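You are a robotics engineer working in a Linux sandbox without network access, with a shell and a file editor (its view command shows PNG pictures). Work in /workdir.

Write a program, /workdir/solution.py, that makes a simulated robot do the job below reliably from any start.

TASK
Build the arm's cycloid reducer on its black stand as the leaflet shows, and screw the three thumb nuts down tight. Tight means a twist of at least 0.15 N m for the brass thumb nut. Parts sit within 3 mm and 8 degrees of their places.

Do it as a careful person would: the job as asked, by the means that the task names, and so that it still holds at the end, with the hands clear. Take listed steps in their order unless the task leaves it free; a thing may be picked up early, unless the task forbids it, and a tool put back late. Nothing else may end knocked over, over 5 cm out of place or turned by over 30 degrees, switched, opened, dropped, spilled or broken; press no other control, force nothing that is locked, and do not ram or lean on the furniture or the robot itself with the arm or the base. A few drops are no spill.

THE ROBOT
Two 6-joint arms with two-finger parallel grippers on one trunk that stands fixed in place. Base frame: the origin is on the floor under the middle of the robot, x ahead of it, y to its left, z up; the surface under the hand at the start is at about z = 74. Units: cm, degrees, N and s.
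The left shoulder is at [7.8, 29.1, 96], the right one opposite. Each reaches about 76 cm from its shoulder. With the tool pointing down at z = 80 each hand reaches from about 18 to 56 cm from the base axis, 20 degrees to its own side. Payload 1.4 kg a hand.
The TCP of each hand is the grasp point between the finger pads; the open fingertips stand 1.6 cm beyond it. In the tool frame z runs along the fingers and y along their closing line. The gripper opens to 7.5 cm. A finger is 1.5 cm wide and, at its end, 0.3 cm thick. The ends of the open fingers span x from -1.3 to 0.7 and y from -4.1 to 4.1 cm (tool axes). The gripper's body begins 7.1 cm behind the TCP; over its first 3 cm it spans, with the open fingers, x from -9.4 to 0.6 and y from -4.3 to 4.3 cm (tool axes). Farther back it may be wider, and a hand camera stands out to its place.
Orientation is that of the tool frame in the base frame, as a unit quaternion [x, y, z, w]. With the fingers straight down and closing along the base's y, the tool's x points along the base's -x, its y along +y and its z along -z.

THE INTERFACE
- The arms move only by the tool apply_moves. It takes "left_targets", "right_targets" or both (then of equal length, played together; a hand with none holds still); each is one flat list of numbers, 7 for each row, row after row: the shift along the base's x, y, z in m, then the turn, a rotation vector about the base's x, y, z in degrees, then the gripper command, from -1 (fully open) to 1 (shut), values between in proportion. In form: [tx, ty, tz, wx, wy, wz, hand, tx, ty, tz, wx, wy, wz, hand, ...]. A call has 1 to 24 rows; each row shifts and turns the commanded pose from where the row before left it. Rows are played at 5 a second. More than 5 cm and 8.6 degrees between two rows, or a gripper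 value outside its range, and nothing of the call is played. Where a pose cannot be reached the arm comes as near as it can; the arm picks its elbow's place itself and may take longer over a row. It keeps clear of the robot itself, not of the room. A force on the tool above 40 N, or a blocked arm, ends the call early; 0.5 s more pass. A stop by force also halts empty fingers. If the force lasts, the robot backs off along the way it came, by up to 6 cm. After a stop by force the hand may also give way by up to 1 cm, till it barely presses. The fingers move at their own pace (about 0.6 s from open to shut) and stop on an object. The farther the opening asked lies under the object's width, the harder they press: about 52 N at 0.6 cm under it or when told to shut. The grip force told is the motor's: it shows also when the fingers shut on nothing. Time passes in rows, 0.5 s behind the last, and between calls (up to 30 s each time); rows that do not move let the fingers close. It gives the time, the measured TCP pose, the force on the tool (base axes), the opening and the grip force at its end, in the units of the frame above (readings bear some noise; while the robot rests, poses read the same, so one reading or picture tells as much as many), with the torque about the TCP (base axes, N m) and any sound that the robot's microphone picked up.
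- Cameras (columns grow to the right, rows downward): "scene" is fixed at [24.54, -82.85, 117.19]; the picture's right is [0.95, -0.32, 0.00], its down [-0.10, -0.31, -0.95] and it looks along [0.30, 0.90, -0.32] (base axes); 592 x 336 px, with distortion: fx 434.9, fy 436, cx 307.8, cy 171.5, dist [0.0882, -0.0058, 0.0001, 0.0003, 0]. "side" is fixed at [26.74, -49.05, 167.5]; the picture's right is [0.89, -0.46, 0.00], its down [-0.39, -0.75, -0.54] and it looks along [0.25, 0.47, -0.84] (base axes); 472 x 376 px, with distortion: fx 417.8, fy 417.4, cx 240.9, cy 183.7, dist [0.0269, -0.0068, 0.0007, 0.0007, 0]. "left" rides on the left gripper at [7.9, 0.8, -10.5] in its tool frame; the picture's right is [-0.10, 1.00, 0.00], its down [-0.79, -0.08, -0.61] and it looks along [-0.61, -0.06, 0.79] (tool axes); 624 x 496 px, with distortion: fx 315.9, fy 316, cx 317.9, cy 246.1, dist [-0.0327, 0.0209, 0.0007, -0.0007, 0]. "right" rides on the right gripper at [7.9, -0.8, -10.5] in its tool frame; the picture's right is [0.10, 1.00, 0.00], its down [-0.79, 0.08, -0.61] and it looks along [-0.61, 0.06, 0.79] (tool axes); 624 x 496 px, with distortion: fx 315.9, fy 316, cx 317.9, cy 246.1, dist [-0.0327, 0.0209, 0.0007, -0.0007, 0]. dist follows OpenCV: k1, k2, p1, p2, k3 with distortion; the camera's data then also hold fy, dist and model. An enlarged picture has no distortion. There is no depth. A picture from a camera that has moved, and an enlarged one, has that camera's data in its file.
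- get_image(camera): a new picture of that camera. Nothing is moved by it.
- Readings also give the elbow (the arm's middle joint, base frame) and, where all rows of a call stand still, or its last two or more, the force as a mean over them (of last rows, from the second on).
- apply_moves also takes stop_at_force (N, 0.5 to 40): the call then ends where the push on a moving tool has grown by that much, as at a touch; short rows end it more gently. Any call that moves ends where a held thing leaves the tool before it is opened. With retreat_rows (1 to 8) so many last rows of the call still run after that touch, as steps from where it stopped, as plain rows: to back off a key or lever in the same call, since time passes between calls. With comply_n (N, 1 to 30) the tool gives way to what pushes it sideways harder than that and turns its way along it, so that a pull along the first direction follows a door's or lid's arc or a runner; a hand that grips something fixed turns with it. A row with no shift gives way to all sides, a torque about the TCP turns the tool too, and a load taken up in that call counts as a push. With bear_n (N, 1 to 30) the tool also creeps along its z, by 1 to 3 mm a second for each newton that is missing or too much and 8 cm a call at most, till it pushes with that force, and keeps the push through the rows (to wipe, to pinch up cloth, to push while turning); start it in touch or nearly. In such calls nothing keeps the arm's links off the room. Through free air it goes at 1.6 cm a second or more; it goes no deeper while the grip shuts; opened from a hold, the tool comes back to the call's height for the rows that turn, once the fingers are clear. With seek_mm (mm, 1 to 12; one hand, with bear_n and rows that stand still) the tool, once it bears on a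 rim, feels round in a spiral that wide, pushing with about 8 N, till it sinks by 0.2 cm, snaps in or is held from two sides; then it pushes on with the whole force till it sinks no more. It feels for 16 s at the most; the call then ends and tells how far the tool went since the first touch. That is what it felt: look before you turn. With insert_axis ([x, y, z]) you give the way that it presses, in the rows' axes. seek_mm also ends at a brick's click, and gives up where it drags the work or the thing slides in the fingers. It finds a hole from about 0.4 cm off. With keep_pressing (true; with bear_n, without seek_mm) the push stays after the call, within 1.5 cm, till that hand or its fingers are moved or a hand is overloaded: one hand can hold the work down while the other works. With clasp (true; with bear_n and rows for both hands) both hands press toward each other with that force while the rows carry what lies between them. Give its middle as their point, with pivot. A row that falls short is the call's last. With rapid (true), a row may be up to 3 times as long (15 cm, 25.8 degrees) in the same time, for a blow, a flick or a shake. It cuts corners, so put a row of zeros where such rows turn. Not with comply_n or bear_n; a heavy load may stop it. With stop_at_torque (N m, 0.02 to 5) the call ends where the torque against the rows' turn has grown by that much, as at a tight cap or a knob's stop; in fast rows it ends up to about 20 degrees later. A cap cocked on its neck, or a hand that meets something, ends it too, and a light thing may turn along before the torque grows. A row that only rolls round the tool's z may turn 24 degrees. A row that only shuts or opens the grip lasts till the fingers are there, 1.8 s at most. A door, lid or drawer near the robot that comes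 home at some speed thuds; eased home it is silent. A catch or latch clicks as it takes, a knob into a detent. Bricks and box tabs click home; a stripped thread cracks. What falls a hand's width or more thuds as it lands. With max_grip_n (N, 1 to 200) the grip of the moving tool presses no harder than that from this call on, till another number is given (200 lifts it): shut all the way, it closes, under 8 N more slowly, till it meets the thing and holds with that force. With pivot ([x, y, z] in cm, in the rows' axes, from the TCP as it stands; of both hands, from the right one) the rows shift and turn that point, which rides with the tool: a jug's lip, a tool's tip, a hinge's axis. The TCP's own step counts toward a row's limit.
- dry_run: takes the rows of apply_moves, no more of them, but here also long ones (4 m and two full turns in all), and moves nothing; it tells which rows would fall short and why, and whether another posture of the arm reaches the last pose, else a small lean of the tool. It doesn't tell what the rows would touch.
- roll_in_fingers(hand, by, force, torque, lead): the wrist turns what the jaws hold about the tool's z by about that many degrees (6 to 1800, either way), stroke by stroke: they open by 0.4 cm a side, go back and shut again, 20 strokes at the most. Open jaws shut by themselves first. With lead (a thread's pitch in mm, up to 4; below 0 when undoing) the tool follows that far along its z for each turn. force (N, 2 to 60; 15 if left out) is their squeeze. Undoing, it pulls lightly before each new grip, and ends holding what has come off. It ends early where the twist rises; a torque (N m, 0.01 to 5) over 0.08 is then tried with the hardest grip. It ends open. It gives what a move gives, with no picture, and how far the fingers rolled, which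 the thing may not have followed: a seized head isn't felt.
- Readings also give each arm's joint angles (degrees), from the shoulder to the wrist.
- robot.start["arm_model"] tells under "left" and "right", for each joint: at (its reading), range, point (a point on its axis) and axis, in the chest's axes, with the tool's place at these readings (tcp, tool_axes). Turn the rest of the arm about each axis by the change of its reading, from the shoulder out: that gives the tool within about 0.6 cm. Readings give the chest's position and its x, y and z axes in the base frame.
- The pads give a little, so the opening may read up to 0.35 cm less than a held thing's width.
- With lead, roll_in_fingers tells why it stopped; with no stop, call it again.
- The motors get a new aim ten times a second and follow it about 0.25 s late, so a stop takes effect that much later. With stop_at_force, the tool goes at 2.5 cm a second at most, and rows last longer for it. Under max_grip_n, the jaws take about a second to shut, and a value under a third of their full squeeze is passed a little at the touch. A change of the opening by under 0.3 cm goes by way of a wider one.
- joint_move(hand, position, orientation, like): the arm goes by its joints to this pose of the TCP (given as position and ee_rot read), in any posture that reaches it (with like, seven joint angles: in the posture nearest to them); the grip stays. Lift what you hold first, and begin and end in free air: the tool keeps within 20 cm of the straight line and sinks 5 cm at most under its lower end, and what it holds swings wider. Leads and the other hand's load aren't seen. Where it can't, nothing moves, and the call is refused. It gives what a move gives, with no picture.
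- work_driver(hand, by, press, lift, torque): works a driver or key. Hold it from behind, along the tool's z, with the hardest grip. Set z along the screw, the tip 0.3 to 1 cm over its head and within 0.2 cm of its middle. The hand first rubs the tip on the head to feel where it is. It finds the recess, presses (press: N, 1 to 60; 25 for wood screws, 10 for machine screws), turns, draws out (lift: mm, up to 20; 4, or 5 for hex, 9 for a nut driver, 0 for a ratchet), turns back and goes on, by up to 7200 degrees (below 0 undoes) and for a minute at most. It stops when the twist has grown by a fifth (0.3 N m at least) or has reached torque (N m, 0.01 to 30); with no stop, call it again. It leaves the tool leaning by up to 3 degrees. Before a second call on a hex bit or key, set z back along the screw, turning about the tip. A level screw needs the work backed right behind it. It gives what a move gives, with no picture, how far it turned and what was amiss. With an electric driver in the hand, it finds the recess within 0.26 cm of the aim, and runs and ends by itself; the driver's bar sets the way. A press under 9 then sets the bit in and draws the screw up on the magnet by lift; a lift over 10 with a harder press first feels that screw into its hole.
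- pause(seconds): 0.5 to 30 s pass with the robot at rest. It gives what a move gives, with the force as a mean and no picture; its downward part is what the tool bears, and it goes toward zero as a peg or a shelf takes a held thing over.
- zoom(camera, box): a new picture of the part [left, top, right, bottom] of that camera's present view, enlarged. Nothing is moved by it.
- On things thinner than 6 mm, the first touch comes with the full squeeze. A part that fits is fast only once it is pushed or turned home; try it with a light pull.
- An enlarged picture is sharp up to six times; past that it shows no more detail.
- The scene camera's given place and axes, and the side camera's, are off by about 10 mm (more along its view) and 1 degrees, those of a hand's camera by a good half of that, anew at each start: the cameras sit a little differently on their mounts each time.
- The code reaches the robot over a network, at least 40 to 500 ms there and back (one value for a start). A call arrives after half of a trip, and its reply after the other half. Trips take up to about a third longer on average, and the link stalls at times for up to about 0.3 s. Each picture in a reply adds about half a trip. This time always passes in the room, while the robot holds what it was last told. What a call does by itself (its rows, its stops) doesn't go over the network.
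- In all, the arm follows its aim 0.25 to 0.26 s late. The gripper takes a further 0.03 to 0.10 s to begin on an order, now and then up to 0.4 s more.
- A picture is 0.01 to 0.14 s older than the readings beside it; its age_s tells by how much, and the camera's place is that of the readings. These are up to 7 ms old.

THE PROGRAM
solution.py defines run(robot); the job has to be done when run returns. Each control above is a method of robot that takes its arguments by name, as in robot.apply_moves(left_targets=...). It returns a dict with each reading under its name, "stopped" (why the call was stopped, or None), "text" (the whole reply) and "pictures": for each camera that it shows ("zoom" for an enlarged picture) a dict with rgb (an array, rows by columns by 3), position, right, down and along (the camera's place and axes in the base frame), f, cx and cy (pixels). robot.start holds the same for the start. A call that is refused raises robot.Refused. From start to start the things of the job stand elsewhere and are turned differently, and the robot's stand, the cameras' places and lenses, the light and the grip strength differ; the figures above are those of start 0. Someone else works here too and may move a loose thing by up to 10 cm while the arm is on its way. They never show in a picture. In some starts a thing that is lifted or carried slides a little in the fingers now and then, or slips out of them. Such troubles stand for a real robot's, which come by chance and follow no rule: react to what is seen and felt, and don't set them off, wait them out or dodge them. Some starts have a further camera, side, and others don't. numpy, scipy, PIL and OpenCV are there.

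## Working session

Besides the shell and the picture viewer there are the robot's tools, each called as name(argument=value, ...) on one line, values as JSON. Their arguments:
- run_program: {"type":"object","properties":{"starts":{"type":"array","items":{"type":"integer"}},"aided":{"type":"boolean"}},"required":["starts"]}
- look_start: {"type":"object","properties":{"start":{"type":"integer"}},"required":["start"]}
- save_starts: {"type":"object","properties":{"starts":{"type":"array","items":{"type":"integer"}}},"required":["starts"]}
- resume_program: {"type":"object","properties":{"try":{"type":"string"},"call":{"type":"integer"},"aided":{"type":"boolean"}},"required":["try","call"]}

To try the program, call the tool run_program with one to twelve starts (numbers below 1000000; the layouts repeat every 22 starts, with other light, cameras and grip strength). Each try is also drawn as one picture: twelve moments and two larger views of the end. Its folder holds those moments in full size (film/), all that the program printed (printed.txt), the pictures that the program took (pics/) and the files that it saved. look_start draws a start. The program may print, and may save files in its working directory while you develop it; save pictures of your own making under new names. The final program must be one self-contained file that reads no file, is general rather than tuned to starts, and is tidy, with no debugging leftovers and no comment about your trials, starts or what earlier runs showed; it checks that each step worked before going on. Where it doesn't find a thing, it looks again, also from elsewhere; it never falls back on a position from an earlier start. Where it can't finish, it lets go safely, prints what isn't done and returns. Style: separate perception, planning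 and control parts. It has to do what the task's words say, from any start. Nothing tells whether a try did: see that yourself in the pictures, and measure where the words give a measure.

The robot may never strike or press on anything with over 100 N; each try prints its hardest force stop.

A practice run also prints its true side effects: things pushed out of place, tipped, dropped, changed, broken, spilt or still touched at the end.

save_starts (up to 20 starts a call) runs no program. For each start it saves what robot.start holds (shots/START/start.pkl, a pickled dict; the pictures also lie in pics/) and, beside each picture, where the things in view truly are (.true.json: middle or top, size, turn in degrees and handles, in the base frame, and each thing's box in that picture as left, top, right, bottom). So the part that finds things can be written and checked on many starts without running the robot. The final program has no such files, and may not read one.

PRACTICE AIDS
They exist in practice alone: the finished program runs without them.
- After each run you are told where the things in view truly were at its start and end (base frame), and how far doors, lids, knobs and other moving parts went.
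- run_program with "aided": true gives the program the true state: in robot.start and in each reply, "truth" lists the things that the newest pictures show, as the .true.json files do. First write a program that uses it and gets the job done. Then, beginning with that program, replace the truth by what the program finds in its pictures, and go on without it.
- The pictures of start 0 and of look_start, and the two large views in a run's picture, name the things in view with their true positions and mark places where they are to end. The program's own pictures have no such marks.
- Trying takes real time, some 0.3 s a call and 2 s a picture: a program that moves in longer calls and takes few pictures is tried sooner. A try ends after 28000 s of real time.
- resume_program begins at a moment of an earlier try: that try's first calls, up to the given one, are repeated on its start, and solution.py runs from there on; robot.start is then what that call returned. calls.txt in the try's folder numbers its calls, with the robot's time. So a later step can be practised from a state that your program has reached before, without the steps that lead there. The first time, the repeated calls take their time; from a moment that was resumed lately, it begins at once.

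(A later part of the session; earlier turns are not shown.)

```bash
cd /workdir && cat src/40_plan.py
```

```text
# ======================================================================================
# Planning
# ======================================================================================

TILTS = np.arange(-32, 69, 2) * DEG
YAWS = np.arange(42) * 2 * np.pi / 42 - np.pi / 2
HAND_AXES = np.array([[hand_axes(yaw, tilt) for yaw in YAWS] for tilt in TILTS])
ROLLED_AXES = {side: np.array([hand_axes(0, tilt * DEG, side * roll * DEG)
                               for tilt in range(20, 79, 2) for roll in range(0, 103, 6)]) for side in (1, -1)}
PINCH = np.array([0, 0, 1.0])
WIDEST = 7.5


class Seat:
    """A place on the stand for a part of one kind; heights are those of the part's underside.

    entry: the height at which the part meets what it has to slip over. release: the height at which
    the fingers let go. slack: how far off its place it may be as it enters.
    """

    def __init__(self, kind, place, yaw, entry, slack, release=None):
        self.kind, self.frame, self.entry, self.slack = kind, upright(place, yaw), entry, slack
        self.height = self.frame[2, 3]
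        self.release = self.height if release is None else release

    def at(self, height):
        return shifted(self.frame, EZ * (height - self.height))


def open_seats(scene):
    """The seats that are still empty, in the leaflet's order.

    The rollers begin where they turn the disc into mesh most easily; the studs are taken from the far side.
    """
    eccentric, disc_yaw = scene.eccentric, scene.disc_yaw
    pins = sorted(PINS, key=lambda pin: abs(abs(wrap(heading(pin) - heading(eccentric))) - 62 * DEG))
    studs = sorted(STUDS, key=lambda stud: -length(carry(scene.stand, stud)))
    seats = [Seat(CAM, eccentric, heading(eccentric), SPIGOT_TOP, 0.1),
             Seat(SMALL_BEARING, eccentric, 0, CAM.height, 0.07),
             Seat(DISC, eccentric, disc_yaw, SMALL_BEARING.height, 0.09, release=0.4),
             *(Seat(ROLLER, pin, 0, PIN_TOP, 0.1, release=0.55) for pin in pins),
             Seat(FLANGE, 0.265 * EZ, disc_yaw, 1.565, 0.11),
             Seat(LARGE_BEARING, 1.4 * EZ, 0, 4.565, 0.12, release=1.6),
             *(Seat(SPACER, stud, 0, STUD_TOP, 0.11) for stud in studs),
             Seat(COVER, SPACER.height * EZ, 0, STUD_TOP, 0.11),
             *(Seat(NUT, stud + THREAD_START * EZ, 0, STUD_TOP, 0.09) for stud in studs)]
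    return [seat for seat in seats
            if not any(part.kind is seat.kind and length(part.foot - seat.frame[:3, 3]) < 1 for part in scene.fitted)]


class Obstacles:
    """What the hand has to keep off: upright boxes with rounded corners, on a map of the ground's height."""

    def __init__(self, scene, *without):
        self.chart, self.ground, self.shunned = scene.chart, scene.ground, scene.shunned
        boxes = [(*BEAM.mean(0)[:2], 0, *(BEAM[1] - BEAM[0])[:2] / 2 - 0.5, 0.5, BEAM[1, 2])]
        boxes += [(6, y, 0, 0, 0, 6, 100) for y in (30, -30)]
        shape = Shape()
        if scene.stand is not None:
            shape.add(scene.assembly(*without), scene.stand, edges=False)
            boxes += [(*scene.stand[:2, 3], heading(scene.stand[:, 0]), half, half, 0.5, top)
                      for half, top in ((7.4, TABLE + PLATE_HEIGHT), (8.2, TABLE + 0.7))]
        for part in scene.loose:
            if part not in without and part.lying:
                boxes.append((*part.foot[:2], part.yaw, part.kind.height / 2 - 0.3, part.kind.radius - 0.3, 0.3,
                              part.foot[2] + 2 * part.kind.radius))
            elif part not in without:
                shape.add(part.kind.shape, upright(part.foot, part.yaw), edges=False)
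        columns = np.unique(shape.tubes[:, [0, 1, 3, 5]], axis=0)
        self.boxes = np.array(boxes + [(x, y, 0, 0, 0, radius, top) for x, y, radius, top in columns])

    def _near(self, points, reach):
        """For each box, the points within reach of it, how far beside it they are and how far above."""
        low, high = points.min(0) - reach, points.max(0) + reach
        for x, y, yaw, half_x, half_y, radius, top in self.boxes:
            size = np.hypot(half_x, half_y) + radius
            if top > low[2] and low[0] - size < x < high[0] + size and low[1] - size < y < high[1] + size:
                index = np.nonzero(points[:, 2] < top + reach)[0]
                local = np.abs((points[index, :2] - (x, y)) @ turn(EZ * yaw)[:2, :2]) - (half_x, half_y)
                yield index, length(local.clip(0)) + local.max(1).clip(None, 0) - radius, points[index, 2] - top

    def clearance(self, points, ground=True):
        flat = points.reshape(-1, 3)
        free = flat[:, 2] - ground * self.ground[self.chart.cells(flat)]
        for index, beside, above in self._near(flat, 2):
            free[index] = np.minimum(free[index], np.maximum(beside, above))
        return free.reshape(points.shape[:-1])

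    def lift(self, points, margin):
        """How far each point has to rise to pass over everything by the margin."""
        flat = points.reshape(-1, 3)
        free = flat[:, 2] - self.ground[self.chart.cells(flat)]
        by_beam = length(flat[:, :2] - flat[:, :2].clip(*BEAM[:, :2])) < 4.5
        free[by_beam] = np.minimum(free, flat[:, 2] - BEAM[1, 2] - 2.5)[by_beam]
        for index, beside, above in self._near(flat, margin):
            free[index] = np.minimum(free[index], np.where(beside < margin, above, np.inf))
        return np.maximum(margin - free, 0).reshape(points.shape[:-1])


def poses_of(axes, places):
    tools = np.zeros(axes.shape[:-2] + (4, 4))
    tools[..., :3, :3], tools[..., :3, 3], tools[..., 3, 3] = axes, places, 1
    return tools


def swept(tools, points):
    """Points of the tool's frame at each of several poses."""
    return points @ np.swapaxes(tools[..., :3, :3], -1, -2) + tools[..., None, :3, 3]


def grasps(part):
    """The tool poses, by tilt and yaw, that pinch a part where it is.

    A hand that lies flat to reach far takes the part higher up and nearer, to keep its camera off the table.
    """
    kind, axes = part.kind, turn(EZ * part.yaw) @ HAND_AXES
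    flat = ((TILTS - 48 * DEG) / (10 * DEG)).clip(0, 1)
    heights = kind.grip_height + flat * min(kind.height - kind.grip_height - 0.7, 1)
    setbacks = flat * min(0.1 * kind.width, 0.4)
    if part.lying:
        heights, setbacks = np.full(len(TILTS), 0.2), 0.25 * kind.height * np.sign(TILTS)
    elif part.by_top:
        heights = np.full(len(TILTS), min(kind.height - 0.55, kind.grip_height + 1.1))
    lowest_tip = (axes[..., 2, :] @ (FINGERTIP - PINCH).T).min(-1, keepdims=True)
    pinch = part.foot + EZ * (heights[:, None, None] - lowest_tip) - setbacks[:, None, None] * toward(part.yaw + YAWS)
    return poses_of(axes, pinch - axes @ PINCH)


def opening_for(kind, by_top=False):
    return min(kind.width + (1.0 if by_top else 1.6), WIDEST)


def stretch_costs(joints):
    elbow = -joints[..., 2] / DEG
    return 1.5 * (elbow / 30 - 1).clip(0) ** 2 + ((elbow - 50) / 6).clip(0) ** 2 + ((elbow - 56) / 3).clip(0) ** 2


def off_body(points):
    """How far points are from the robot's own body."""
    return np.min([length(points - points.clip(*box)) for box in (BEAM, TRUNK)], 0)


def posture_costs(model, tools, obstacles, gap, watched=PINCH):
    """How awkward each tool pose is, with the camera watching a point of the tool's frame."""
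    joints = model.rough_joints(tools)
    room = model.kinematics.room(joints)
    costs, usable = np.full(room.shape, np.inf), room > 3 * DEG
    if usable.any():
        points, berths = hand_points(gap, model.mount)
        skin = swept(tools[usable], points)
        shortfall = (berths - obstacles.clearance(skin)).max(-1).clip(0)
        crowded = (4 - off_body(skin[:, ::3]).min(-1)).clip(0)
        sight_line = np.linspace(watched, model.mount[:3, 3], 24)[2:]
        blocked = obstacles.clearance(swept(tools[usable], sight_line)).min(-1) < 0.3
        cramped = (1 - room[usable] / (20 * DEG)).clip(0)
        twisted = length(joints[usable][:, 4:] / (60 * DEG, 80 * DEG))
        costs[usable] = (40 * shortfall + 0.5 * crowded ** 2 + 2 * blocked + 3 * cramped ** 2 + twisted ** 2
                         + stretch_costs(joints[usable]))
    for axes in obstacles.shunned:
        costs += 1.5 * np.exp(-((tools[..., :3, :3] - axes) ** 2).sum((-1, -2)) / (25 * DEG) ** 2)
    return costs


def grasp_costs(model, part, obstacles, gap):
    tools = grasps(part)
    costs = posture_costs(model, tools, obstacles, gap) + ((TILTS[:, None] - 14 * DEG) / (35 * DEG)) ** 2
    raised = model.rough_joints(upright(5 * EZ) @ tools)
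    costs += np.where(model.kinematics.room(raised) > 3 * DEG, stretch_costs(raised), np.inf)
    if part.lying:
        askew = np.abs(wrap(YAWS, np.pi))
        costs += np.where(askew < 25 * DEG, (askew / (8 * DEG)) ** 2, np.inf)
    elif part.kind is DISC:
        costs[:, np.arange(len(YAWS)) % 3 > 0] = np.inf
    return costs


def pick_costs(models, part, obstacles, by_top=False):
    """For each hand, the costs of the grasps of a loose part. One that is hemmed in is taken by its top."""
    def costs(high):
        part.by_top = high
        return {hand: grasp_costs(model, part, obstacles, opening_for(part.kind, high)) + 4 * (high and not by_top)
                for hand, model in models.items()}

    roomy = costs(by_top)
    tight = costs(True) if np.min(list(roomy.values())) > 7 else roomy
    part.by_top = by_top or np.min(list(tight.values())) < np.min(list(roomy.values()))
    return tight if part.by_top else roomy


def least_cost(models, part, obstacles):
    return min(grasp_costs(model, part, obstacles, opening_for(part.kind)).min() for model in models.values())


def seat_costs(models, scene, seat):
    """Each hand's costs of the grasps at a seat. The flange is held more aslant, so that the camera sees its pins."""
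    part = Part(seat.kind, scene.stand @ seat.at(seat.release))
    least, most = DEG * np.array((28, 34) if seat.kind is FLANGE else (4, 26))
    off_tilt = (TILTS - TILTS.clip(least, most))[:, None] / ((5 if seat.kind is FLANGE else 9) * DEG)
    return {hand: grasp_costs(model, part, Obstacles(scene), seat.kind.width + 0.7)
            + np.minimum(off_tilt ** 2, 2 * abs(off_tilt)) for hand, model in models.items()}


def carry_costs(first, last, fold):
    """Costs of taking a part with one grasp and leaving it with another, by its turn, the tilt and the first yaw."""
    count = len(YAWS)
    period = count // (fold or count)
    last = np.tile(last.reshape(len(last), -1, period).min(1), count // period)
    return np.array([first + np.roll(last, -turns, 1) for turns in range(period)])


class Carry:
    """One move of a part by one hand.

    grasp: the tool's pose as it takes the part. spot: where the part is set down, with the tool's axes there.
    push: the part's way, if it is slid along the table. raking: the costs of the flange's grasps, if that slides it.
    """

    def __init__(self, cost, part, hand=None, grasp=None, spot=None, push=None, raking=None):
        self.cost, self.part, self.hand, self.grasp = cost, part, hand, grasp
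        self.spot, self.push, self.raking = spot, push, raking

    def __lt__(self, other):
        return self.cost < other.cost


def free_spots(scene, obstacles, kind, bases, count=3):
    """Bare places on the table, handy to arms that stand at the given bases."""
    places = scene.chart.places
    level = np.dstack([places, np.full(places.shape[:2], TABLE + 0.5)])
    free = scene.bare.copy()
    free[free] = obstacles.clearance(level[free]) > 0.2
    room = cv2.distanceTransform(free.astype(np.uint8), cv2.DIST_L2, 5) * scene.chart.cell - kind.radius
    score = 100 + 2 * np.minimum(room, 4.5) - sum(((length(places - base[:2]) - 42) / 7) ** 2 for base in bases)
    return [np.r_[places[cell], TABLE] for cell in peaks(score * (room > 1.5), 1, 4 / scene.chart.cell, count)]


def plan_carry(models, scene, parts, placing, direct=True, by_top=False):
    """The best next carry that gets one of the parts into a hand, or closer to it.

    placing: each hand's costs of the grasps where the part is wanted. Unless direct, it is only brought closer.
    """
    picking = {(part, hand): costs for part in parts
               for hand, costs in pick_costs(models, part, Obstacles(scene, part), by_top).items()}
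    options = [Carry(np.inf, parts[0])]
    for part, hand in picking:
        if direct and hand in placing and not part.lying:
            costs = carry_costs(picking[part, hand], placing[hand], part.kind.fold)[0]
            options.append(Carry(costs.min(), part, hand, grasps(part)[np.unravel_index(costs.argmin(), costs.shape)]))
    detour = 3.0
    part = min(picking, key=lambda key: picking[key].min() + 5 * key[0].lying)[0]
    easiest = min(picking[part, hand].min() for hand in models)
    if easiest > 13:
        slide = plan_push(models, scene, part, plan_rake(models, scene, part, Carry(min(easiest - 6, 60), part)))
        note("plan slide", part.kind.name, part.foot, easiest, slide.cost, slide.hand, slide.push, slide.raking is not None)  #dev
        if slide.hand:
            return slide
    for hands in itertools.product(models, placing):
        if picking[part, hands[0]].min() + placing[hands[1]].min() + detour < min(options).cost:
            options += relays(models, scene, part, hands, picking[part, hands[0]] + detour, placing[hands[1]])
    note("plan", part.kind.name, [(o.hand, o.cost, o.spot is not None) for o in sorted(options)[:3]], [(h, c.min()) for h, c in placing.items()])  #dev
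    return min(options)


def plan_fetch(models, scene):
    """The next carry that brings up a part which the finished reducer would stand in the way of."""
    seats, finished = open_seats(scene), copy.copy(scene)
    finished.loose, finished.fitted = [], [Part(seat.kind, seat.frame) for seat in seats]
    hindrance, options = Obstacles(finished), [Carry(np.inf, None)]
    for kind, seat in {seat.kind: seat for seat in seats}.items():
        remote = [part for part in sorted(scene.spare(kind), key=lambda part: -part.support)[:kind.count]
                  if length(part.foot[:2]) > length(scene.stand[:2, 3]) and least_cost(models, part, hindrance) > 7]
        if remote:
            options.append(plan_carry(models, scene, remote, seat_costs(models, scene, seat), direct=False))
    return min(options)


def relays(models, scene, part, hands, picking, placing):
    """Carries by the first hand to spots from which the second can take the part to its seat.

    A part that lies on its side is stood up on the way by tilting the hand.
    """
    kind, obstacles = part.kind, Obstacles(scene, part)
    for spot in free_spots(scene, obstacles, kind, [models[hand].kinematics.base for hand in hands]):
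        standing = Part(kind, upright(spot))
        tools = grasps(standing)
        leaving, taking = (posture_costs(models[hand], tools, obstacles, opening_for(kind)) for hand in hands)
        onward = carry_costs(placing, taking, kind.fold).min((1, 2), keepdims=True)
        for tipping in (-43, -40, 40, 43) if part.lying else (0,):
            tilts = np.arange(len(TILTS)) + tipping
            tipped = np.where(((tilts >= 0) & (tilts < len(TILTS)))[:, None], np.roll(leaving, -tipping, 0), np.inf)
            costs = carry_costs(picking, tipped, kind.fold) + onward - 0.5 * (abs(tipping) > 40)
            if np.isfinite(costs.min()):
                turns, tilt, yaw = np.unravel_index(costs.argmin(), costs.shape)
                yaws = (yaw + np.arange(turns, len(YAWS), len(costs))) % len(YAWS)
                axes = tools[tilt + tipping, yaws[tipped[tilt, yaws].argmin()], :3, :3]
                yield Carry(costs.min(), part, hands[0], grasps(part)[tilt, yaw], pose(axes, spot))


def slides(models, hand, obstacles, part, tools, way, gap, watched, sweeper, bound):
    """Shifts of a part along a way, and the costs of making them with each tool pose, as far as these may stay
    under the bound. The sweeper is the widest part that moves."""
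    rim = sweeper.foot + sweeper.spread * toward(YAWS) + 0.5 * EZ
    costs, toll = posture_costs(models[hand], tools, obstacles, gap, watched), 0
    for shift in np.outer(range(2, 13, 2), way):
        toll += 0.3 + 6 * (obstacles.clearance(rim + shift).min() < 0.1)
        live = costs + toll < bound
        if not live.any():
            break
        further = posture_costs(models[hand], upright(shift) @ tools[live], obstacles, gap, watched)
        costs[live] = np.maximum(costs[live], further)
        yield shift, costs + toll + least_cost(models, Part(part.kind, shifted(part.frame, shift)), obstacles) / 2


def plan_push(models, scene, part, best):
    """How the lower finger of the open, rolled hand sweeps a part to where it can be pinched, if that beats the best."""
    obstacles = Obstacles(scene, part)
    radius = part.spread if part.lying else part.kind.width / 2
    waist = part.foot + min(part.top[2] - part.foot[2] - 0.6, 1.5 if part.kind is COVER else 0.85) * EZ
    for swing, side, hand in itertools.product(sorted(range(-66, 67, 6), key=abs), (1, -1), models):
        yaw = heading(part.foot - models[hand].kinematics.base) + swing * DEG
        way, corner = toward(yaw + side * np.pi / 2), FINGERTIP[0] - side * WIDEST / 2 * EY
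        axes = turn(EZ * yaw) @ ROLLED_AXES[side]
        tools = poses_of(axes, waist + radius * (0.3 * toward(yaw) - way) - axes @ corner)
        for shift, costs in slides(models, hand, obstacles, part, tools, way, WIDEST, corner, part, best.cost):
            best = min(best, Carry(costs.min(), part, hand, tools[costs.argmin()], push=shift))
    return best


def cage_for(scene, part):
    """The flange as it stands over a small part with its pins round it, as far from the stand as they allow."""
    local, slack = carry(inverse(scene.stand), part.foot), max(1.6 - part.spread, 0)
    side = np.abs(local[:2]).argmax()
    outward = np.sign(local[side]) * scene.stand[:3, side]
    cage = Part(FLANGE, upright(part.top - 0.8 * EZ + np.clip(11.5 - abs(local[side]), 0, slack) * outward))
    cage.by_top = True
    return cage


def plan_rake(models, scene, part, best):
    """How the flange, set over a small part, draws it to where it can be pinched, if that beats the best."""
    if part.spread > 1.4 or not scene.spare(FLANGE):
        return best
    obstacles, cage = Obstacles(scene, part, *scene.spare(FLANGE)), cage_for(scene, part)
    tools, effort = grasps(cage), 7 + 8 * (part.spread < 0.7)  # a slim part may slip out between the pins
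    for way, hand in itertools.product(toward(YAWS[::2]), models):
        for shift, costs in slides(models, hand, obstacles, part, tools, way, FLANGE.width, PINCH, cage,
                                   best.cost - effort):
            grasp = tools[np.unravel_index(costs.argmin(), costs.shape)]
            best = min(best, Carry(costs.min() + effort, part, hand, grasp, push=shift, raking=costs))
    return best


def in_sight(model, obstacles, part, tool):
    """The share of a part's top that the hand's camera sees past the obstacles."""
    rim = part.top + min(part.kind.radius, 1) * toward(YAWS[::7])
    return (obstacles.clearance(np.linspace(rim, (tool @ model.mount)[:3, 3], 60)[2:]) > 0).all(0).mean()


def over(part, grasp):
    """The pose above a grasp at which the fingers clear the part."""
    return shifted(grasp, EZ * (max(part.kind.height - part.kind.grip_height, 1.2) + 2.2))


def lookout(model, obstacles, part, grasp):
    """The lowest pose over a grasp from which the camera sees the part, or else one with the wrist rolled."""
    outward = toward(heading(part.foot - model.kinematics.base))
    for extra in range(0, 11, 2):
        tool = shifted(over(part, grasp), extra * (EZ + 0.25 * outward))
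        joints = model.joints(tool)
        easy = model.kinematics.room(joints) > 0 and stretch(joints) < stretch(model.joints(grasp)) + 10
        if easy and in_sight(model, obstacles, part, tool) > 0.7:
            return tool
    views = [viewpoint(model, obstacles, part.centre, distance, 20 * DEG, roll=roll * DEG)
             for distance in (20, 25, 30) for roll in (-90, -45, 0, 45, 90)]
    return min(views, key=lambda view: view[0] - 30 * in_sight(model, obstacles, part, view[1]))[1]


def resting_spot(model, scene, tool, load):
    """Where and how the hand can set down what it holds without tilting it."""
    obstacles, options = Obstacles(scene), []
    for spot in free_spots(scene, obstacles, load.kind, [model.kinematics.base]):
        tools = np.array([upright(spot, yaw) for yaw in YAWS]) @ shifted(tool, -Part(load.kind, tool @ load.frame).foot)
        costs = posture_costs(model, tools, obstacles, opening_for(load.kind))
        options.append((costs.min(), pose(tools[costs.argmin(), :3, :3], spot)))
    if not options:
        raise Setback("there is no free place on the table")
    return min(options, key=lambda option: option[0])[1]


def best_turn(model, obstacles, load, frames, count):
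    """Of so many even turns of a held part about its axis, the one that suits the arm at all of these poses."""
    turns = np.array([upright((0, 0, 0), yaw) for yaw in np.arange(count) * 2 * np.pi / count])
    costs = sum(posture_costs(model, frame @ turns @ inverse(load.frame), obstacles, load.kind.width + 0.7)
                for frame in frames)
    note("best turn", costs.min() / len(frames))  #dev
    if not np.isfinite(costs.min()):
        raise Setback("the place is out of reach with this grasp")
    return turns[costs.argmin()]


def plan_stroke(models, scene, nut):
    """The hand and the run of tool poses, about the origin, that best turn a nut clockwise on its stud."""
    seated, options = Part(NUT, scene.stand @ upright(np.r_[nut.foot[:2], THREAD_END])), []
    for hand, model in models.items():
        costs = grasp_costs(model, seated, Obstacles(scene, nut), opening_for(NUT))
        gains = np.where(costs < 6, 4.5 - costs, -1000)
        totals = np.cumsum([np.roll(gains, step, 1) for step in range(24)], 0)
        steps, tilt, first = np.unravel_index(totals.argmax(), totals.shape)
        options.append((totals.max(), hand, upright(-seated.foot) @ grasps(seated)[tilt, first - np.arange(steps + 1)]))
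        note("stroke", hand, totals.max(), steps, TILTS[tilt] / DEG)  #dev
    return max(options, key=lambda option: option[0])[1:]


def viewpoint(model, obstacles, target, distance, tilt=5 * DEG, swing=0.0, roll=0.0):
    """Cost and tool pose of a view of the target over the fingers, as near to the wish as the arm allows."""
    ray = unit(np.array([0, (105 - LENS[1][1]) / LENS[0], 1]))
    watched = carry(model.mount, distance * ray)
    tilts, swings = np.arange(-20, 56, 5) * DEG, np.arange(-60, 61, 15) * DEG
    bearing = heading(target - model.kinematics.base)
    axes = np.array([[hand_axes(bearing + s, t, roll) for s in swings] for t in tilts])
    tools = poses_of(axes, target - axes @ watched)
    costs = posture_costs(model, tools, obstacles, WIDEST, watched)
    costs += ((tilts[:, None] - tilt) / (12 * DEG)) ** 2 + ((swings - swing) / (25 * DEG)) ** 2
    costs += 3 * obstacles.lift(swept(tools, hand_points(WIDEST, model.mount)[0]), 2).max(-1)
    return costs.min(), tools[np.unravel_index(costs.argmin(), costs.shape)]


def route(model, obstacles, start, goal, points, margin):
    """Legs of joint angles (up, across, down) that take points of the tool's frame over all obstacles."""
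    path = np.linspace(start, goal, int(np.abs(goal - start).max() / (3 * DEG)) + 2)
    tools = np.array([model.tool(joints) for joints in path])
    lifts = obstacles.lift(swept(tools, points), margin).max(1).clip(0, 20)
    lifts = np.minimum(np.maximum.accumulate(np.r_[lifts[1:], 0].clip(lifts)),
                       np.maximum.accumulate(np.r_[0, lifts[:-1]].clip(lifts)[::-1])[::-1])
    raised = np.array([model.joints(shifted(tool, EZ * lift)) for tool, lift in zip(tools, lifts)])
    if model.kinematics.room(raised).min() < DEG:
        offsets = tools[:, :3, 3] - model.kinematics.base
        span = np.hypot(length(offsets[:, :2]) - 2, offsets[:, 2])
        angles = np.arcsin(((offsets[:, 2] + 1.3 * lifts) / span).clip(-1, 1)) - np.arcsin(offsets[:, 2] / span)
        raised = path - np.outer(angles, np.eye(6)[1])
    return [raised[:1]] * int(lifts[0] > 0.3) + [raised[1:]] + [path[-1:]] * int(lifts[-1] > 0)


def stretch(joints):
    """How many rows the elbow takes to straighten that far; near its end the arm sways unless it goes slowly."""
    return ((-np.asarray(joints)[..., 2] / DEG - 35) / 4.5).clip(0) ** 2


def paced(kinematics, waypoints, pace):
    """Joint angles row by row along the waypoints, starting and ending gently."""
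    tools = [kinematics.forward(joints) for joints in waypoints]
    steps = np.array([difference(*pair) for pair in zip(tools, tools[1:])])
    rows = np.max([length(steps[:, :3]) / 4, length(steps[:, 3:]) / (6.5 * DEG),
                   np.abs(np.diff(waypoints, axis=0)).max(1) / (10 * DEG)], 0) / pace + 1e-6
    rows = np.maximum(rows, np.abs(np.diff(stretch(waypoints))))
    count = int(np.ceil(rows.sum() + 1.2))
    speeds = np.minimum(0.4 * np.minimum(np.arange(count) + 1, count - np.arange(count)) ** 2, 1)
    progress = np.cumsum(speeds) / speeds.sum() * rows.sum()
    return np.array([np.interp(progress, np.r_[0, np.cumsum(rows)], column) for column in np.transpose(waypoints)]).T
```

```bash
cd /workdir && cat src/60_job.py
```

```text
# ======================================================================================
# The job
# ======================================================================================

SQUEEZE = 0.8  # how far under a part's width the fingers are told to close
TIGHT = 0.3  # N m as read; twice what is asked, since the joints' friction is in the reading


class Job:
    """Brings the parts to their seats one by one, and tightens the nuts."""

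    def __init__(self, robot):
        self.robot = robot
        self.arms = {hand: Arm(robot, hand) for hand in HANDS}
        self.scene = Scene()
        self.scout = Scout(self.arms, self.scene)
        self.tight = []

    @property
    def models(self):
        return {hand: self.arms[hand].model for hand in self.scout.calibrated}

    def work(self):
        if self.scene.eccentric is not None: self.prepare = int  #dev
        self.persist(self.prepare)
        checkpoint(self)  #dev
        if self.scene.fitted: self.fetch = int  #dev
        self.fetch()
        if self.scene.fitted and self.scene.fitted[-1].kind is NUT and self.scene.fitted[-1] not in self.tight: self.persist(self.tighten, self.scene.fitted[-1])  #dev
        while open_seats(self.scene):
            self.persist(self.fit_next)
            checkpoint(self)  #dev
            if self.scene.fitted[-1].kind is NUT:
                self.persist(self.tighten, self.scene.fitted[-1])
                checkpoint(self)  #dev

    def undone(self):
        counts = [(kind, kind.count - sum(part.kind is kind for part in self.scene.fitted)) for kind in KINDS]
        return ([f"{count} x {kind.name} not fitted" for kind, count in counts if count]
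                + [f"{NUT.count - len(self.tight)} x {NUT.name} not tightened"])

    def persist(self, step, *arguments, attempts=8):
        """Tries a step till it works, each time with empty hands and in another way."""
        self.scene.shunned.clear()
        for attempt in range(attempts):
            try:
                if attempt:
                    self.free_hands()
                return step(*arguments)
            except (Setback, self.robot.Refused) as setback:
                print("Setback:", setback)
                note("SETBACK", setback)  #dev
                checkpoint(self)  #dev
                self.scene.shunned += [self.arms[hand].tool[:3, :3] for hand in self.scout.working]
        raise Setback("it does not work after several attempts")

    def free_hands(self):
        """Sets down what a hand still holds, and notes where it lost what it held."""
        for arm in [self.arms[hand] for hand in self.scout.working]:
            arm.steady()
            arm.grip(arm.opening)
            if arm.load and arm.holding:
                self.set_down(arm, resting_spot(arm.model, self.scene, arm.tool, arm.load))
            elif arm.load:
                self.scene.forget(arm.tool[:3, 3], 25)
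                arm.load = None
            elif arm.holding:
                arm.grip(arm.gap + 1)

    def prepare(self):
        self.scout.calibrate()
        if self.scene.stand is None:
            raise Setback("the stand was not found")
        self.scout.survey(KINDS)
        self.scene.set_gear(self.scout.shaft_yaw())

    def withdraw(self):
        self.free_hands()
        for hand in list(self.scout.working):
            self.scout.park(hand)

    def fetch(self):
        """Brings up the parts behind the stand while it is bare; what stays there is tried again in its turn."""
        try:
            for _ in range(14):
                if not self.persist(self.fetch_next):
                    break
                checkpoint(self)  #dev
        except Setback:
            self.persist(self.free_hands)

    def fetch_next(self):
        self.scout.survey(KINDS)
        plan = plan_fetch(self.models, self.scene)
        if plan.cost < 45:
            self.carry_out(plan)
        return plan.cost < 45

    def fit_next(self):
        seat = open_seats(self.scene)[0]
        arm = self.take_up(seat.kind, seat_costs(self.models, self.scene, seat))
        self.insert(arm, seat)
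        self.let_go(arm, seat)

    def take_up(self, kind, placing, by_top=False):
        """Gets a part into a hand, by way of the table where no first grasp suits the place that it is for."""
        for _ in range(8):
            plan = plan_carry(self.models, self.scene, self.scout.find(kind), placing, by_top=by_top)
            if plan.hand is None:
                break
            self.carry_out(plan)
            if self.arms[plan.hand].load:
                return self.arms[plan.hand]
        raise Setback("the " + kind.name + " cannot be taken up")

    def carry_out(self, plan):
        arm = self.scout.call(plan.hand)
        seen, grasp = self.approach(arm, plan)
        if grasp is None:
            return
        if plan.push is None:
            self.pick(arm, plan.part, seen, grasp)
            if plan.spot is not None:
                self.set_down(arm, plan.spot)
            return
        if plan.raking is None:
            self.slide(arm, plan.part, shifted(grasp, -0.5 * unit(plan.push)), plan.push + 0.5 * unit(plan.push))
        else:
            self.rake(arm, plan, seen)
        self.scene.lose(plan.part, 9)

    def approach(self, arm, plan):
        """Looks at a part from close by. Gives it as seen, and the grasp for it unless the plan no longer suits."""
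        part, kind, model = plan.part, plan.part.kind, arm.model
        before, above = Part(kind, part.frame), lookout(model, Obstacles(self.scene, part), part, plan.grasp)
        pushing = plan.push is not None and plan.raking is None
        arm.travel(Obstacles(self.scene), above, WIDEST if pushing else opening_for(kind, part.by_top))
        aside = not np.allclose(above[:3, :3], plan.grasp[:3, :3])
        seen = self.scout.inspect(arm, part)
        seen = Part(kind, part.frame) if aside else seen
        turned = wrap(part.yaw - before.yaw, 2 * np.pi / (2 if part.lying else kind.fold or 1))
        turned *= kind is not FLANGE and plan.push is None
        grasp = upright(seen.foot, turned) @ shifted(plan.grasp, -before.foot)
        note("pick", kind.name, arm.hand, "moved", part.foot - before.foot, turned / DEG, "joints", model.joints(plan.grasp) / DEG, model.joints(grasp)[2] / DEG, "aside" * aside)  #dev
        if not (length(part.foot - before.foot) < 1.5 and abs(turned) < 12 * DEG
                and stretch(model.joints(grasp)) < stretch(model.joints(plan.grasp)) + 7):
            return seen, None
        if aside and plan.raking is None:
            arm.travel(Obstacles(self.scene), over(part, grasp))
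        return seen, grasp

    def slide(self, arm, part, start, push):
        """Takes the tool down to a pose at a part, and pushes the part along the table."""
        arm.move(shifted(start, 1.2 * EZ))
        arm.reach(start)
        note("sweep from", (arm.tool - start)[:3, 3], arm.force)  #dev
        keep(arm.look(part.centre, 4), "dragged", ("fingers%f" % arm.gap, arm.tool), (part.kind.name, part.frame))  #dev
        for share in (0.3, 1):
            arm.move(shifted(start, share * push - 0.15 * EZ), pace=0.15)
        part.frame = shifted(part.frame, push)
        keep(arm.look(part.centre, 4), "dragged", ("fingers%f" % arm.gap, arm.tool), (part.kind.name, part.frame))  #dev
        arm.move(shifted(arm.tool, 3.5 * EZ - 0.5 * unit(push)))
        self.scene.forget(part.foot - push, 5)

    def rake(self, arm, plan, seen):
        """Sets the flange over a part that the fingers cannot get at, and draws the part along by its pins."""
        cage = cage_for(self.scene, seen)
        self.take_up(FLANGE, {plan.hand: plan.raking}, by_top=True)
        frames = [shifted(cage.frame, share * plan.push) for share in (0, 0.2, 0.5, 1)]
        turned = best_turn(arm.model, Obstacles(self.scene, plan.part), arm.load, frames, 120)
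        start = cage.frame @ turned @ inverse(arm.load.frame)
        arm.travel(Obstacles(self.scene), shifted(start, 2.5 * EZ))
        self.scout.inspect_load(arm)
        self.slide(arm, plan.part, shifted(start, cage.foot - carry(start, arm.load.frame[:3, 3])), plan.push)
        self.scout.inspect_load(arm)
        self.set_down(arm, resting_spot(arm.model, self.scene, arm.tool, arm.load))

    def pick(self, arm, part, seen, grasp):
        if part.by_top:
            arm.reach(shifted(grasp, 0.9 * EZ))
        self.take(arm, seen, grasp)
        self.scene.loose.remove(part)
        arm.move(shifted(arm.tool, 2.5 * EZ))
        self.scout.inspect_load(arm)

    def take(self, arm, part, grasp):
        kind = part.kind
        if not arm.reach(grasp):
            raise Setback("the fingers do not get down to the " + kind.name)
        held = inverse(arm.tool) @ part.frame
        arm.grip(kind.width - SQUEEZE)
        note("gripped", arm.gap, held[:3, 3])  #dev
        if abs(arm.gap - kind.width) > 0.5:
            raise Setback("the fingers missed the " + kind.name)
        arm.load = Part(kind, shifted(held, -EY * Part(kind, held).centre[1]))

    def set_down(self, arm, spot):
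        """Leaves the held part on the table; spot holds the place and the tool's axes."""
        kind = arm.load.kind
        tool = shifted(spot, spot[:3, 3] - Part(kind, spot @ arm.load.frame).foot)
        arm.travel(Obstacles(self.scene), shifted(tool, 2.2 * EZ))
        arm.move(shifted(tool, 0.5 * EZ))
        arm.press(spot[:3, 3], shifted(tool, -0.2 * EZ), 0.5)
        part = Part(kind, arm.held)
        note("set down", part.foot, lean(part.frame) / DEG)  #dev
        if not part.lying:
            part.frame = upright(np.r_[part.foot[:2], TABLE], part.yaw)
        arm.load = None
        self.scene.loose.append(part)
        arm.grip(opening_for(kind))
        arm.move(shifted(arm.tool, 3.5 * EZ))

    def insert(self, arm, seat):
        """Slips the held part over what it has to go on, and lowers it till the fingers can let go."""
        def holding_at(height):
            return self.scene.stand @ seat.at(height) @ inverse(arm.load.frame)

        frames = [self.scene.stand @ seat.at(height) for height in (seat.release, seat.entry + 1.8)]
        turned = best_turn(arm.model, Obstacles(self.scene), arm.load, frames, seat.kind.fold or 60)
        arm.load.frame = arm.load.frame @ inverse(turned)
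        arm.travel(Obstacles(self.scene), holding_at(seat.entry + 1.6))
        for _ in range(4):
            stand = self.enter(arm, seat)
            if stand is not None and self.lower(arm, seat, stand):
                return
            arm.move(holding_at(seat.entry + 0.7))
        raise Setback("the " + seat.kind.name + " does not go on")

    def enter(self, arm, seat):
        """Gets the held part's underside past the entry; gives the stand's pose as last seen, or None."""
        def offset():
            return (inverse(stand) @ arm.held - seat.at(seat.entry))[:3, 3]

        stand = self.line_up(arm, seat)
        arm.sink(arm.held[:3, 3], offset()[2] + 0.55)
        for radius in (0.13, 0.28, 0.4):
            if offset()[2] > -0.33:
                note("sank", offset())  #dev
                arm.jiggle(arm.held[:3, 3], 1.5, radius, 0.1 / seat.kind.radius * bool(seat.kind.fold))
        stand = self.scout.sight_seat(arm, seat)
        note("sunk", -offset()[2], offset()[:2], "F", arm.force)  #dev
        return stand if offset()[2] < -0.25 and length(offset()[:2]) < 0.4 else None

    def line_up(self, arm, seat):
        """Brings the held part just above where it enters; gives the stand's pose as last seen."""
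        for attempt in range(10):
            stand = self.scout.sight_seat(arm, seat)
            target, held = stand @ seat.at(seat.entry), arm.held
            point, twist = held[:3, 3], turn_vector(target @ inverse(held))
            gap, landing = point[2] - target[2, 3], arm.landing(point)
            miss, ease = landing @ (target[:3, 3] - 0.08 * EZ - point), 1 + max(attempt - 2, 0) / 6
            note("line", seat.kind.name, "gap", gap, "miss", miss, "twist", twist / DEG)  #dev
            low = gap < 0.05 and length(miss) > seat.slack
            if low:
                arm.move(shifted(arm.tool, (0.6 - gap) * EZ))
            if low or gap > 0.85 or length(miss) > 0.4 or length(twist[:2]) > 1.8 * DEG * ease:
                arm.move(shifted(target, 0.45 * np.r_[-landing[:, 2], 1]) @ inverse(arm.load.frame))
            elif max(length(miss), abs(twist[2]) * max(seat.kind.radius, 3)) > seat.slack * ease:
                arm.wiggle(point, miss, twist[2])
            else:
                return stand
        raise Setback("the " + seat.kind.name + " cannot be lined up")

    def lower(self, arm, seat, stand):
        """Takes a part that has entered the rest of the way down; tells whether it got there.

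        A part that has to mesh is tried at a few turns to either side.
        """
        def above():
            return (inverse(stand) @ arm.held)[2, 3] - seat.release

        def holding_at(height):
            return stand @ seat.at(seat.release + height) @ upright((0, 0, 0), yaw) @ inverse(arm.load.frame)

        for yaw in np.array([0, 8, -8, 16, -16, 24, -24] if seat.kind in (CAM, FLANGE) else [0]) * DEG:
            if yaw:
                arm.move(shifted(arm.tool, 0.3 * EZ))
                arm.move(holding_at(above()))
            if above() > 0.1:
                arm.press(arm.held[:3, 3], holding_at(0), 3 * (seat.release == seat.height))
            for force, radius, twist in ((2, 0.15, 0.1), (3, 0.28, 0.15), (6, 0.2, 0.18))[:1 if yaw else 3]:
                if above() > 0.18:
                    arm.jiggle(arm.held[:3, 3], force, radius, twist / seat.kind.radius)
            note("lowered", above(), yaw / DEG)  #dev
            if above() < -0.2 and seat.release > seat.height:
                arm.move(shifted(arm.tool, -above() * EZ))
            if above() <= 0.18:
                return True
        return False

    def let_go(self, arm, seat):
        """Opens the fingers and checks the part. One that stands proud is pressed home, or else taken out again."""
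        kind, part, held = seat.kind, Part(seat.kind, seat.frame), arm.load.frame
        top = kind.height - kind.grip_height
        arm.load = None
        self.scene.forget(arm.tool[:3, 3], 20)
        arm.grip(kind.width + 0.7)
        for force in (4, 10, None):
            arm.move(self.scene.stand @ seat.at(seat.release + top + 1.2) @ inverse(held))
            height, stand = self.scout.sight_fitted(arm, part, seat.height, seat.entry + 0.2)
            if height < seat.height + 0.17:
                return self.scene.seat(part)
            if force:
                arm.grip(sum(kind.face) - 0.3)
                arm.press(arm.tool[:3, 3], stand @ seat.at(seat.height + top) @ inverse(held), force)
                arm.jiggle(arm.tool[:3, 3], force, 0.08, 0.1 / kind.radius)
        arm.grip(kind.width + 0.7)
        self.take(arm, Part(kind, stand @ seat.at(height)), stand @ seat.at(max(height, seat.release)) @ inverse(held))
        raise Setback("the " + kind.name + " does not go home")

    def tighten(self, nut):
        """Turns a nut down its stud, stroke by stroke, till it is tight."""
        scene, twists = self.scene, [0]
        hand, grips = plan_stroke(self.models, scene, nut)
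        if len(grips) < 4:
            raise Setback("there is no room to turn the nut")
        arm = self.scout.call(hand)
        arm.travel(Obstacles(scene), shifted(grips[0], carry(scene.stand, nut.foot + 3 * EZ)), opening_for(NUT))
        for _ in range(10 * len(YAWS) // len(grips)):
            nut.frame[2, 3], stand = self.scout.sight_fitted(arm, nut, THREAD_END, THREAD_START + 0.2)
            turns = (nut.foot[2] - THREAD_END) / PITCH
            drops = np.linspace(0, 0.25 if nut.foot[2] > THREAD_START - 0.05 else 0.08, len(grips))
            tools = [shifted(grip, carry(stand, nut.foot - drop * EZ)) for grip, drop in zip(grips, drops)]
            if not arm.reach(tools[0]):
                raise Setback("the fingers do not get down to the nut")
            arm.grip(NUT.width - SQUEEZE)
            free = 0 if twists[-1] > TIGHT else int((turns - 0.4) * len(YAWS))
            done = 1
            while done < len(tools) and min(twists[-2:]) < TIGHT:
                arm.sweep(tools[done:max(free, done + 2)])
                done = min(max(free, done + 2), len(tools))
                twists.append(arm.torque[2])
                note("twist", turns, done, arm.torque, arm.force, arm.gap)  #dev
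                if not arm.holding:
                    raise Setback("the fingers slid off the nut")
            arm.grip(opening_for(NUT))
            if min(twists[-2:]) >= TIGHT:
                if turns > 2.5:
                    raise Setback("the nut binds before it is down")
                return self.tight.append(nut)
            arm.sweep(tools[done - 2::-1])
        raise Setback("the nut does not get tight")


def run(robot):
    job = Job(robot)
    try:
        job.work()
        print("The reducer is built and its nuts are tight.")
    except Setback:
        print("Not done:", "; ".join(job.undone()))
    try:
        job.persist(job.withdraw)
    except Setback:
        print("Not done: the hands are not clear of the work.")
```

```bash
cd /workdir && cat src/30_vision.py src/34_calibration.py
```

```text
# ======================================================================================
# Perception
# ======================================================================================

BLOOM = 0.0055  # a part looks nearer than it is by this share of its distance


class View:
    """An undistorted picture with its camera's lens and pose."""

    def __init__(self, picture, camera):
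        self.rgb = np.ascontiguousarray(picture["rgb"], np.uint8)
        self.focus = float(picture["f"])
        self.centre = np.array([picture["cx"], picture["cy"]], float)
        self.size = np.array(self.rgb.shape[1::-1])
        self.camera = camera
        self.smooth = cv2.GaussianBlur(self.rgb.astype(np.float32), (0, 0), 0.6)
        self._grain = {}

    @property
    def eye(self):
        return self.camera[:3, 3]

    def pixels(self, local):
        """Pixels of points given in the camera's frame."""
        return local[..., :2] / np.maximum(local[..., 2:], 1e-3) * self.focus + self.centre

    def project(self, points):
        return self.pixels(carry(inverse(self.camera), points))

    def shows(self, pixels, border=3):
        return ((pixels >= border) & (pixels < self.size - 1 - border)).all(-1)

    def sees(self, points, others):
        """Which points are in the picture and not behind one of the other things (shape, pose)."""
        seen = self.shows(self.project(points))
        for shape, frame in others:
            seen[seen] = ~shape.hides(carry(inverse(frame), points[seen]), carry(inverse(frame), self.eye), 0.1)
        return seen

    def rays(self, pixels):
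        flat = (np.asarray(pixels, float) - self.centre) / self.focus
        return np.concatenate([flat, np.ones_like(flat[..., :1])], -1) @ self.camera[:3, :3].T

    def on_level(self, pixels, height):
        rays = self.rays(pixels)
        return self.eye + rays * (height - self.eye[2]) / np.minimum(rays[..., 2:], -1e-3)

    def colours(self, pixels):
        grid = np.asarray(pixels, np.float32)
        rows = grid.reshape(len(grid), -1, 2)
        found = cv2.remap(self.smooth, rows, None, cv2.INTER_LINEAR, borderMode=cv2.BORDER_REPLICATE)
        return found.reshape(grid.shape[:-1] + (3,))

    def grain(self, shrink):
        """The edge directions in a shrunk copy of the picture."""
        if shrink not in self._grain:
            width, height = self.size // shrink
            whole = self.smooth[:height * shrink, :width * shrink]
            self._grain[shrink] = edge_directions(cv2.resize(whole, (width, height), interpolation=cv2.INTER_AREA))
        return self._grain[shrink]


def edge_directions(colours):
    """Edge directions as double-angle vectors of length up to one."""
    gx, gy = cv2.Scharr(colours, -1, 1, 0) / 32, cv2.Scharr(colours, -1, 0, 1) / 32
    xx, yy, xy = (cv2.transform(a * b, np.ones((1, 3))) for a, b in ((gx, gx), (gy, gy), (gx, gy)))
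    total = xx + yy + 7.0 ** 2
    return cv2.GaussianBlur(np.dstack([(xx - yy) / total, 2 * xy / total]), (0, 0), 0.6)


class Outline:
    """The edges of a shape at a pose that a view should show, given what stands in the way."""

    def __init__(self, view, shape, frame, others=(), border=3):
        points, tangents, bright = shape.edges(carry(inverse(frame), view.eye))
        self.relative = inverse(view.camera) @ frame
        pixels = view.pixels(carry(self.relative, points))
        index = np.nonzero(view.shows(pixels, border))[0]
        index = index[~shape.hides(points[index], carry(inverse(frame), view.eye), -0.012)]
        for other, where in others:
            back = inverse(where)
            index = index[~other.hides(carry(back @ frame, points[index]), carry(back, view.eye), 0.04)]
        self.index, self.points, self.pixels = index, points[index], pixels[index]
        along = unit(view.pixels(carry(self.relative, self.points + 0.01 * tangents[index])) - self.pixels)
        self.normals = along[:, ::-1] * [1, -1]
        brighter = view.pixels(carry(self.relative, self.points + 0.01 * bright[index])) - self.pixels
        self.signs = np.sign((brighter * self.normals).sum(1).round(6))

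    def crossings(self, view, reach, keep=5):
        """Offsets along each normal at which the picture has an edge, and a weight for each."""
        offsets = np.arange(-reach - 1.5, reach + 1.75, 0.5)
        grid = self.pixels[:, None] + offsets[:, None] * self.normals[:, None]
        along = (self.normals[:, ::-1] * [1, -1])[:, None]
        profile = sum(view.colours(grid + side * along) for side in (-1, 0, 1)) / 3
        slope = profile[:, 2:] - profile[:, :-2]
        slope = (slope[:, :-2] + 2 * slope[:, 1:-1] + slope[:, 2:]) / 4
        strength = length(slope) * (slope.sum(2) * self.signs[:, None] >= 0)
        before, here, after = strength[:, :-2], strength[:, 1:-1], strength[:, 2:]
        peaks = np.where((here > before) & (here >= after) & (here > 2.5), here, 0)
        places = offsets[3:-3] + 0.25 * (after - before) / np.maximum(2 * here - before - after, 1e-6)
        best = np.argsort(-peaks, 1)[:, :keep]
        peaks, places = np.take_along_axis(peaks, best, 1), np.take_along_axis(places, best, 1)
        return np.where(peaks > 0, places, 0), peaks ** 2 / (peaks ** 2 + 9.0 ** 2)


class Fit:
    """A thing's pose as found in a picture. support is the share of its edges that were seen."""

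    def __init__(self, frame, support=0.0):
        self.frame, self.support = frame, support
        self.count = 0  #dev


def leeway(shift, tilt, yaw):
    """Covariance of a pose in its own axes, from standard deviations."""
    deviations = np.r_[np.broadcast_to(shift, 3), np.broadcast_to(tilt, 2), yaw]
    return np.diag(np.maximum(deviations, 1e-5) ** 2)


def search(view, shape, frames, radius, others=(), shrink=2, keep=1):
    """Slides the outline of each pose over the picture; gives the best (score, pose) pairs."""
    reach = int(radius / shrink) + 1
    grain = cv2.copyMakeBorder(view.grain(shrink), *[reach + 1] * 4, cv2.BORDER_CONSTANT, value=0)
    found = []
    for frame in frames:
        outline = Outline(view, shape, frame, others)
        if len(outline.points) < 12:
            continue
        cells = np.round((outline.pixels + 0.5) / shrink - 0.5).astype(int)
        low, high = cells.min(0), cells.max(0) + 1
        template = np.zeros((high[1] - low[1], high[0] - low[0], 2), np.float32)
        x, y = outline.normals.T
        np.add.at(template, (cells[:, 1] - low[1], cells[:, 0] - low[0]), np.c_[x * x - y * y, 2 * x * y])
        window = grain[low[1] + 1:high[1] + 2 * reach + 1, low[0] + 1:high[0] + 2 * reach + 1]
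        _, score, _, at = cv2.minMaxLoc(cv2.matchTemplate(window, template, cv2.TM_CCORR))
        depth = carry(outline.relative, outline.points.mean(0))[2]
        shift = view.camera[:3, :2] @ (np.array(at) - reach) * shrink * depth / view.focus
        found.append((score / len(cells), shifted(frame, shift)))
    return sorted(found, key=lambda pair: -pair[0])[:keep]


def refine(view, shape, frame, spread, others=(), expected=None, reaches=(6, 3)):
    """Fits a pose to the picture's edges. spread is its covariance about the expected pose."""
    expected = frame if expected is None else expected
    prior = np.linalg.inv(spread)
    for reach in reaches:
        outline = Outline(view, shape, frame, others)
        if len(outline.points) < 12:
            return Fit(frame)
        offsets, strengths = outline.crossings(view, reach)
        rows = np.arange(len(offsets))
        for width in np.geomspace(reach / 2, max(reach / 6, 0.55), 5):
            relative = inverse(view.camera) @ frame
            local = carry(relative, outline.points)
            misses = offsets - ((view.pixels(local) - outline.pixels) * outline.normals).sum(1)[:, None]
            weights = strengths * np.exp(-0.5 * (misses / width) ** 2)
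            chosen = weights.argmax(1)
            weight, miss = weights[rows, chosen], misses[rows, chosen]
            pull = np.c_[outline.normals, -(outline.normals * local[:, :2]).sum(1) / local[:, 2]]
            pull = (pull * view.focus / local[:, 2:]) @ relative[:3, :3]
            jacobian = np.c_[pull, np.cross(outline.points, pull)]
            information = jacobian.T @ (weight[:, None] * jacobian) + prior
            step = np.linalg.solve(information, jacobian.T @ (weight * miss) - prior @ difference(expected, frame))
            frame = nudged(frame, step)
    support = (strengths * np.exp(-0.5 * (misses / 0.7) ** 2)).max(1).mean()
    return Fit(frame, support)


def at_depths(view, frame, offsets):
    """Copies of a pose moved along the line of sight."""
    sight = unit(frame[:3, 3] - view.eye)
    return [shifted(frame, sight * offset) for offset in offsets]


def locate(view, shape, frames, radius, spread, others=(), shrink=2, keep=2):
    """The best fit near any of the given poses; radius is how far off they may be, in pixels."""
    fits = [refine(view, shape, frame, spread, others, reaches=(3 * shrink, 3))
            for _, frame in search(view, shape, frames, radius, others, shrink, keep)]
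    return max(fits, key=lambda fit: fit.support, default=Fit(frames[0]))


def best_turns(view, marks, frame, period, others=(), keep=2):
    """Copies of a pose turned about its axis so that the marks fall on edges, the best first."""
    step, scores = 2 * DEG, []
    frames = [frame @ upright((0, 0, 0), yaw) for yaw in np.arange(-period / 2, period / 2, step)]
    width = max(1.0, 0.5 * step * length(marks.points[:, :2]).max() * view.focus / length(frame[:3, 3] - view.eye))
    for turned in frames:
        outline = Outline(view, marks, turned, others)
        offsets, strengths = outline.crossings(view, np.ceil(2 * width)) if len(outline.points) else np.zeros((2, 1, 1))
        scores.append((strengths * np.exp(-0.5 * (offsets / width) ** 2)).max(1).sum() / (len(offsets) + 3))
    scores = np.array(scores)
    peaks = (scores >= np.roll(scores, 1)) & (scores >= np.roll(scores, -1))
    return [frames[index] for index in np.argsort(-scores * peaks)[:keep]]


class ArmModel:
    """Where an arm's fingers and camera truly are at given motor angles.

    errors: an offset for each joint, its give under load, and a last small step of the tool.
    """

    SPREAD = np.r_[[3 * DEG] * 6, DEG * np.array([0, 0.1, 0.15, 0.8, 0.8, 0.8]), [0.15] * 3, [0.6 * DEG] * 3]
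    STRAIGHTEST = -57 * DEG  # past this angle of the elbow the arm is unsteady

    def __init__(self, hand):
        self.kinematics = Kinematics(hand)
        self.mount = self.kinematics.mount
        self.errors = np.zeros(len(self.SPREAD))

    def tool(self, joints):
        bent = joints + self.errors[:6] + self.errors[6:12] * self.kinematics.load(joints)
        return nudged(self.kinematics.forward(bent), self.errors[12:])

    def camera(self, joints):
        return self.tool(joints) @ self.mount

    def jacobian(self, joints, point):
        return self.kinematics.jacobian(joints + self.errors[:6], point)

    def rough_joints(self, tools):
        """Motor angles for one pose or an array of them, leaving out the give under load."""
        return self.kinematics.solve(tools @ inverse(nudged(np.eye(4), self.errors[12:]))) - self.errors[:6]

    def joints(self, tool):
        """Motor angles for a pose, drawn in by a little where the elbow would be all but straight."""
        tools = np.tile(tool, (30, 1, 1))
        tools[:, :2, 3] += np.outer(np.arange(30) * 0.05, unit((self.kinematics.base - tool[:3, 3])[:2]))
        options = self.rough_joints(tools)
        rough = next(iter(options[options[:, 2] > self.STRAIGHTEST]), np.full(6, np.nan))
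        return rough - self.errors[6:12] * self.kinematics.load(np.nan_to_num(rough))

    def fit_mount(self, picture, gap):
        """Finds from the fingers in its picture how the camera sits on the hand."""
        view = View(picture, self.kinematics.mount)
        guesses = at_depths(view, np.eye(4), np.arange(-2.5, 2.6, 0.25))
        fit = locate(view, finger_shape(gap), guesses, 70, leeway(0.6, 0.01, 0.01), keep=3)
        if fit.support > 0.6:
            self.mount = inverse(fit.frame) @ view.camera
        note("mount", fit.support, difference(self.kinematics.mount, self.mount))  #dev
        return fit.support > 0.6


def calibrate(sightings, stand):
    """Fits the arms' errors to sightings (model, motor angles, stand seen from the camera).

    Gives the stand's pose that goes with them.
    """
    models = list(dict.fromkeys(model for model, _, _ in sightings))

    def apply(values):
        for model, errors in zip(models, np.split(values[4:], len(models))):
            model.errors = errors * ArmModel.SPREAD
        place = np.r_[stand[:2, 3] + 5 * values[:2], TABLE + PLATE_HEIGHT + 0.02 * values[2]]
        return upright(place, heading(stand[:, 0]) + 0.3 * values[3])

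    def misfit(values):
        frame = apply(values)
        misses = np.array([difference(frame, model.camera(joints) @ seen) for model, joints, seen in sightings])
        misses /= [0.1, 0.1, 0.06, 0.003, 0.003, 0.003]
        return np.r_[(misses / (1 + (misses / 4) ** 2) ** 0.25).ravel(), values]

    result = least_squares(misfit, np.zeros(4 + len(models) * len(ArmModel.SPREAD)), max_nfev=25, ftol=1e-3)
    note("calibration", len(sightings), result.fun[:6 * len(sightings)].reshape(-1, 6).std(0), [apply(result.x)[:3, 3]] + [m.errors / np.r_[[DEG] * 12, 1, 1, 1, [DEG] * 3] for m in models])  #dev
    return apply(result.x)
```

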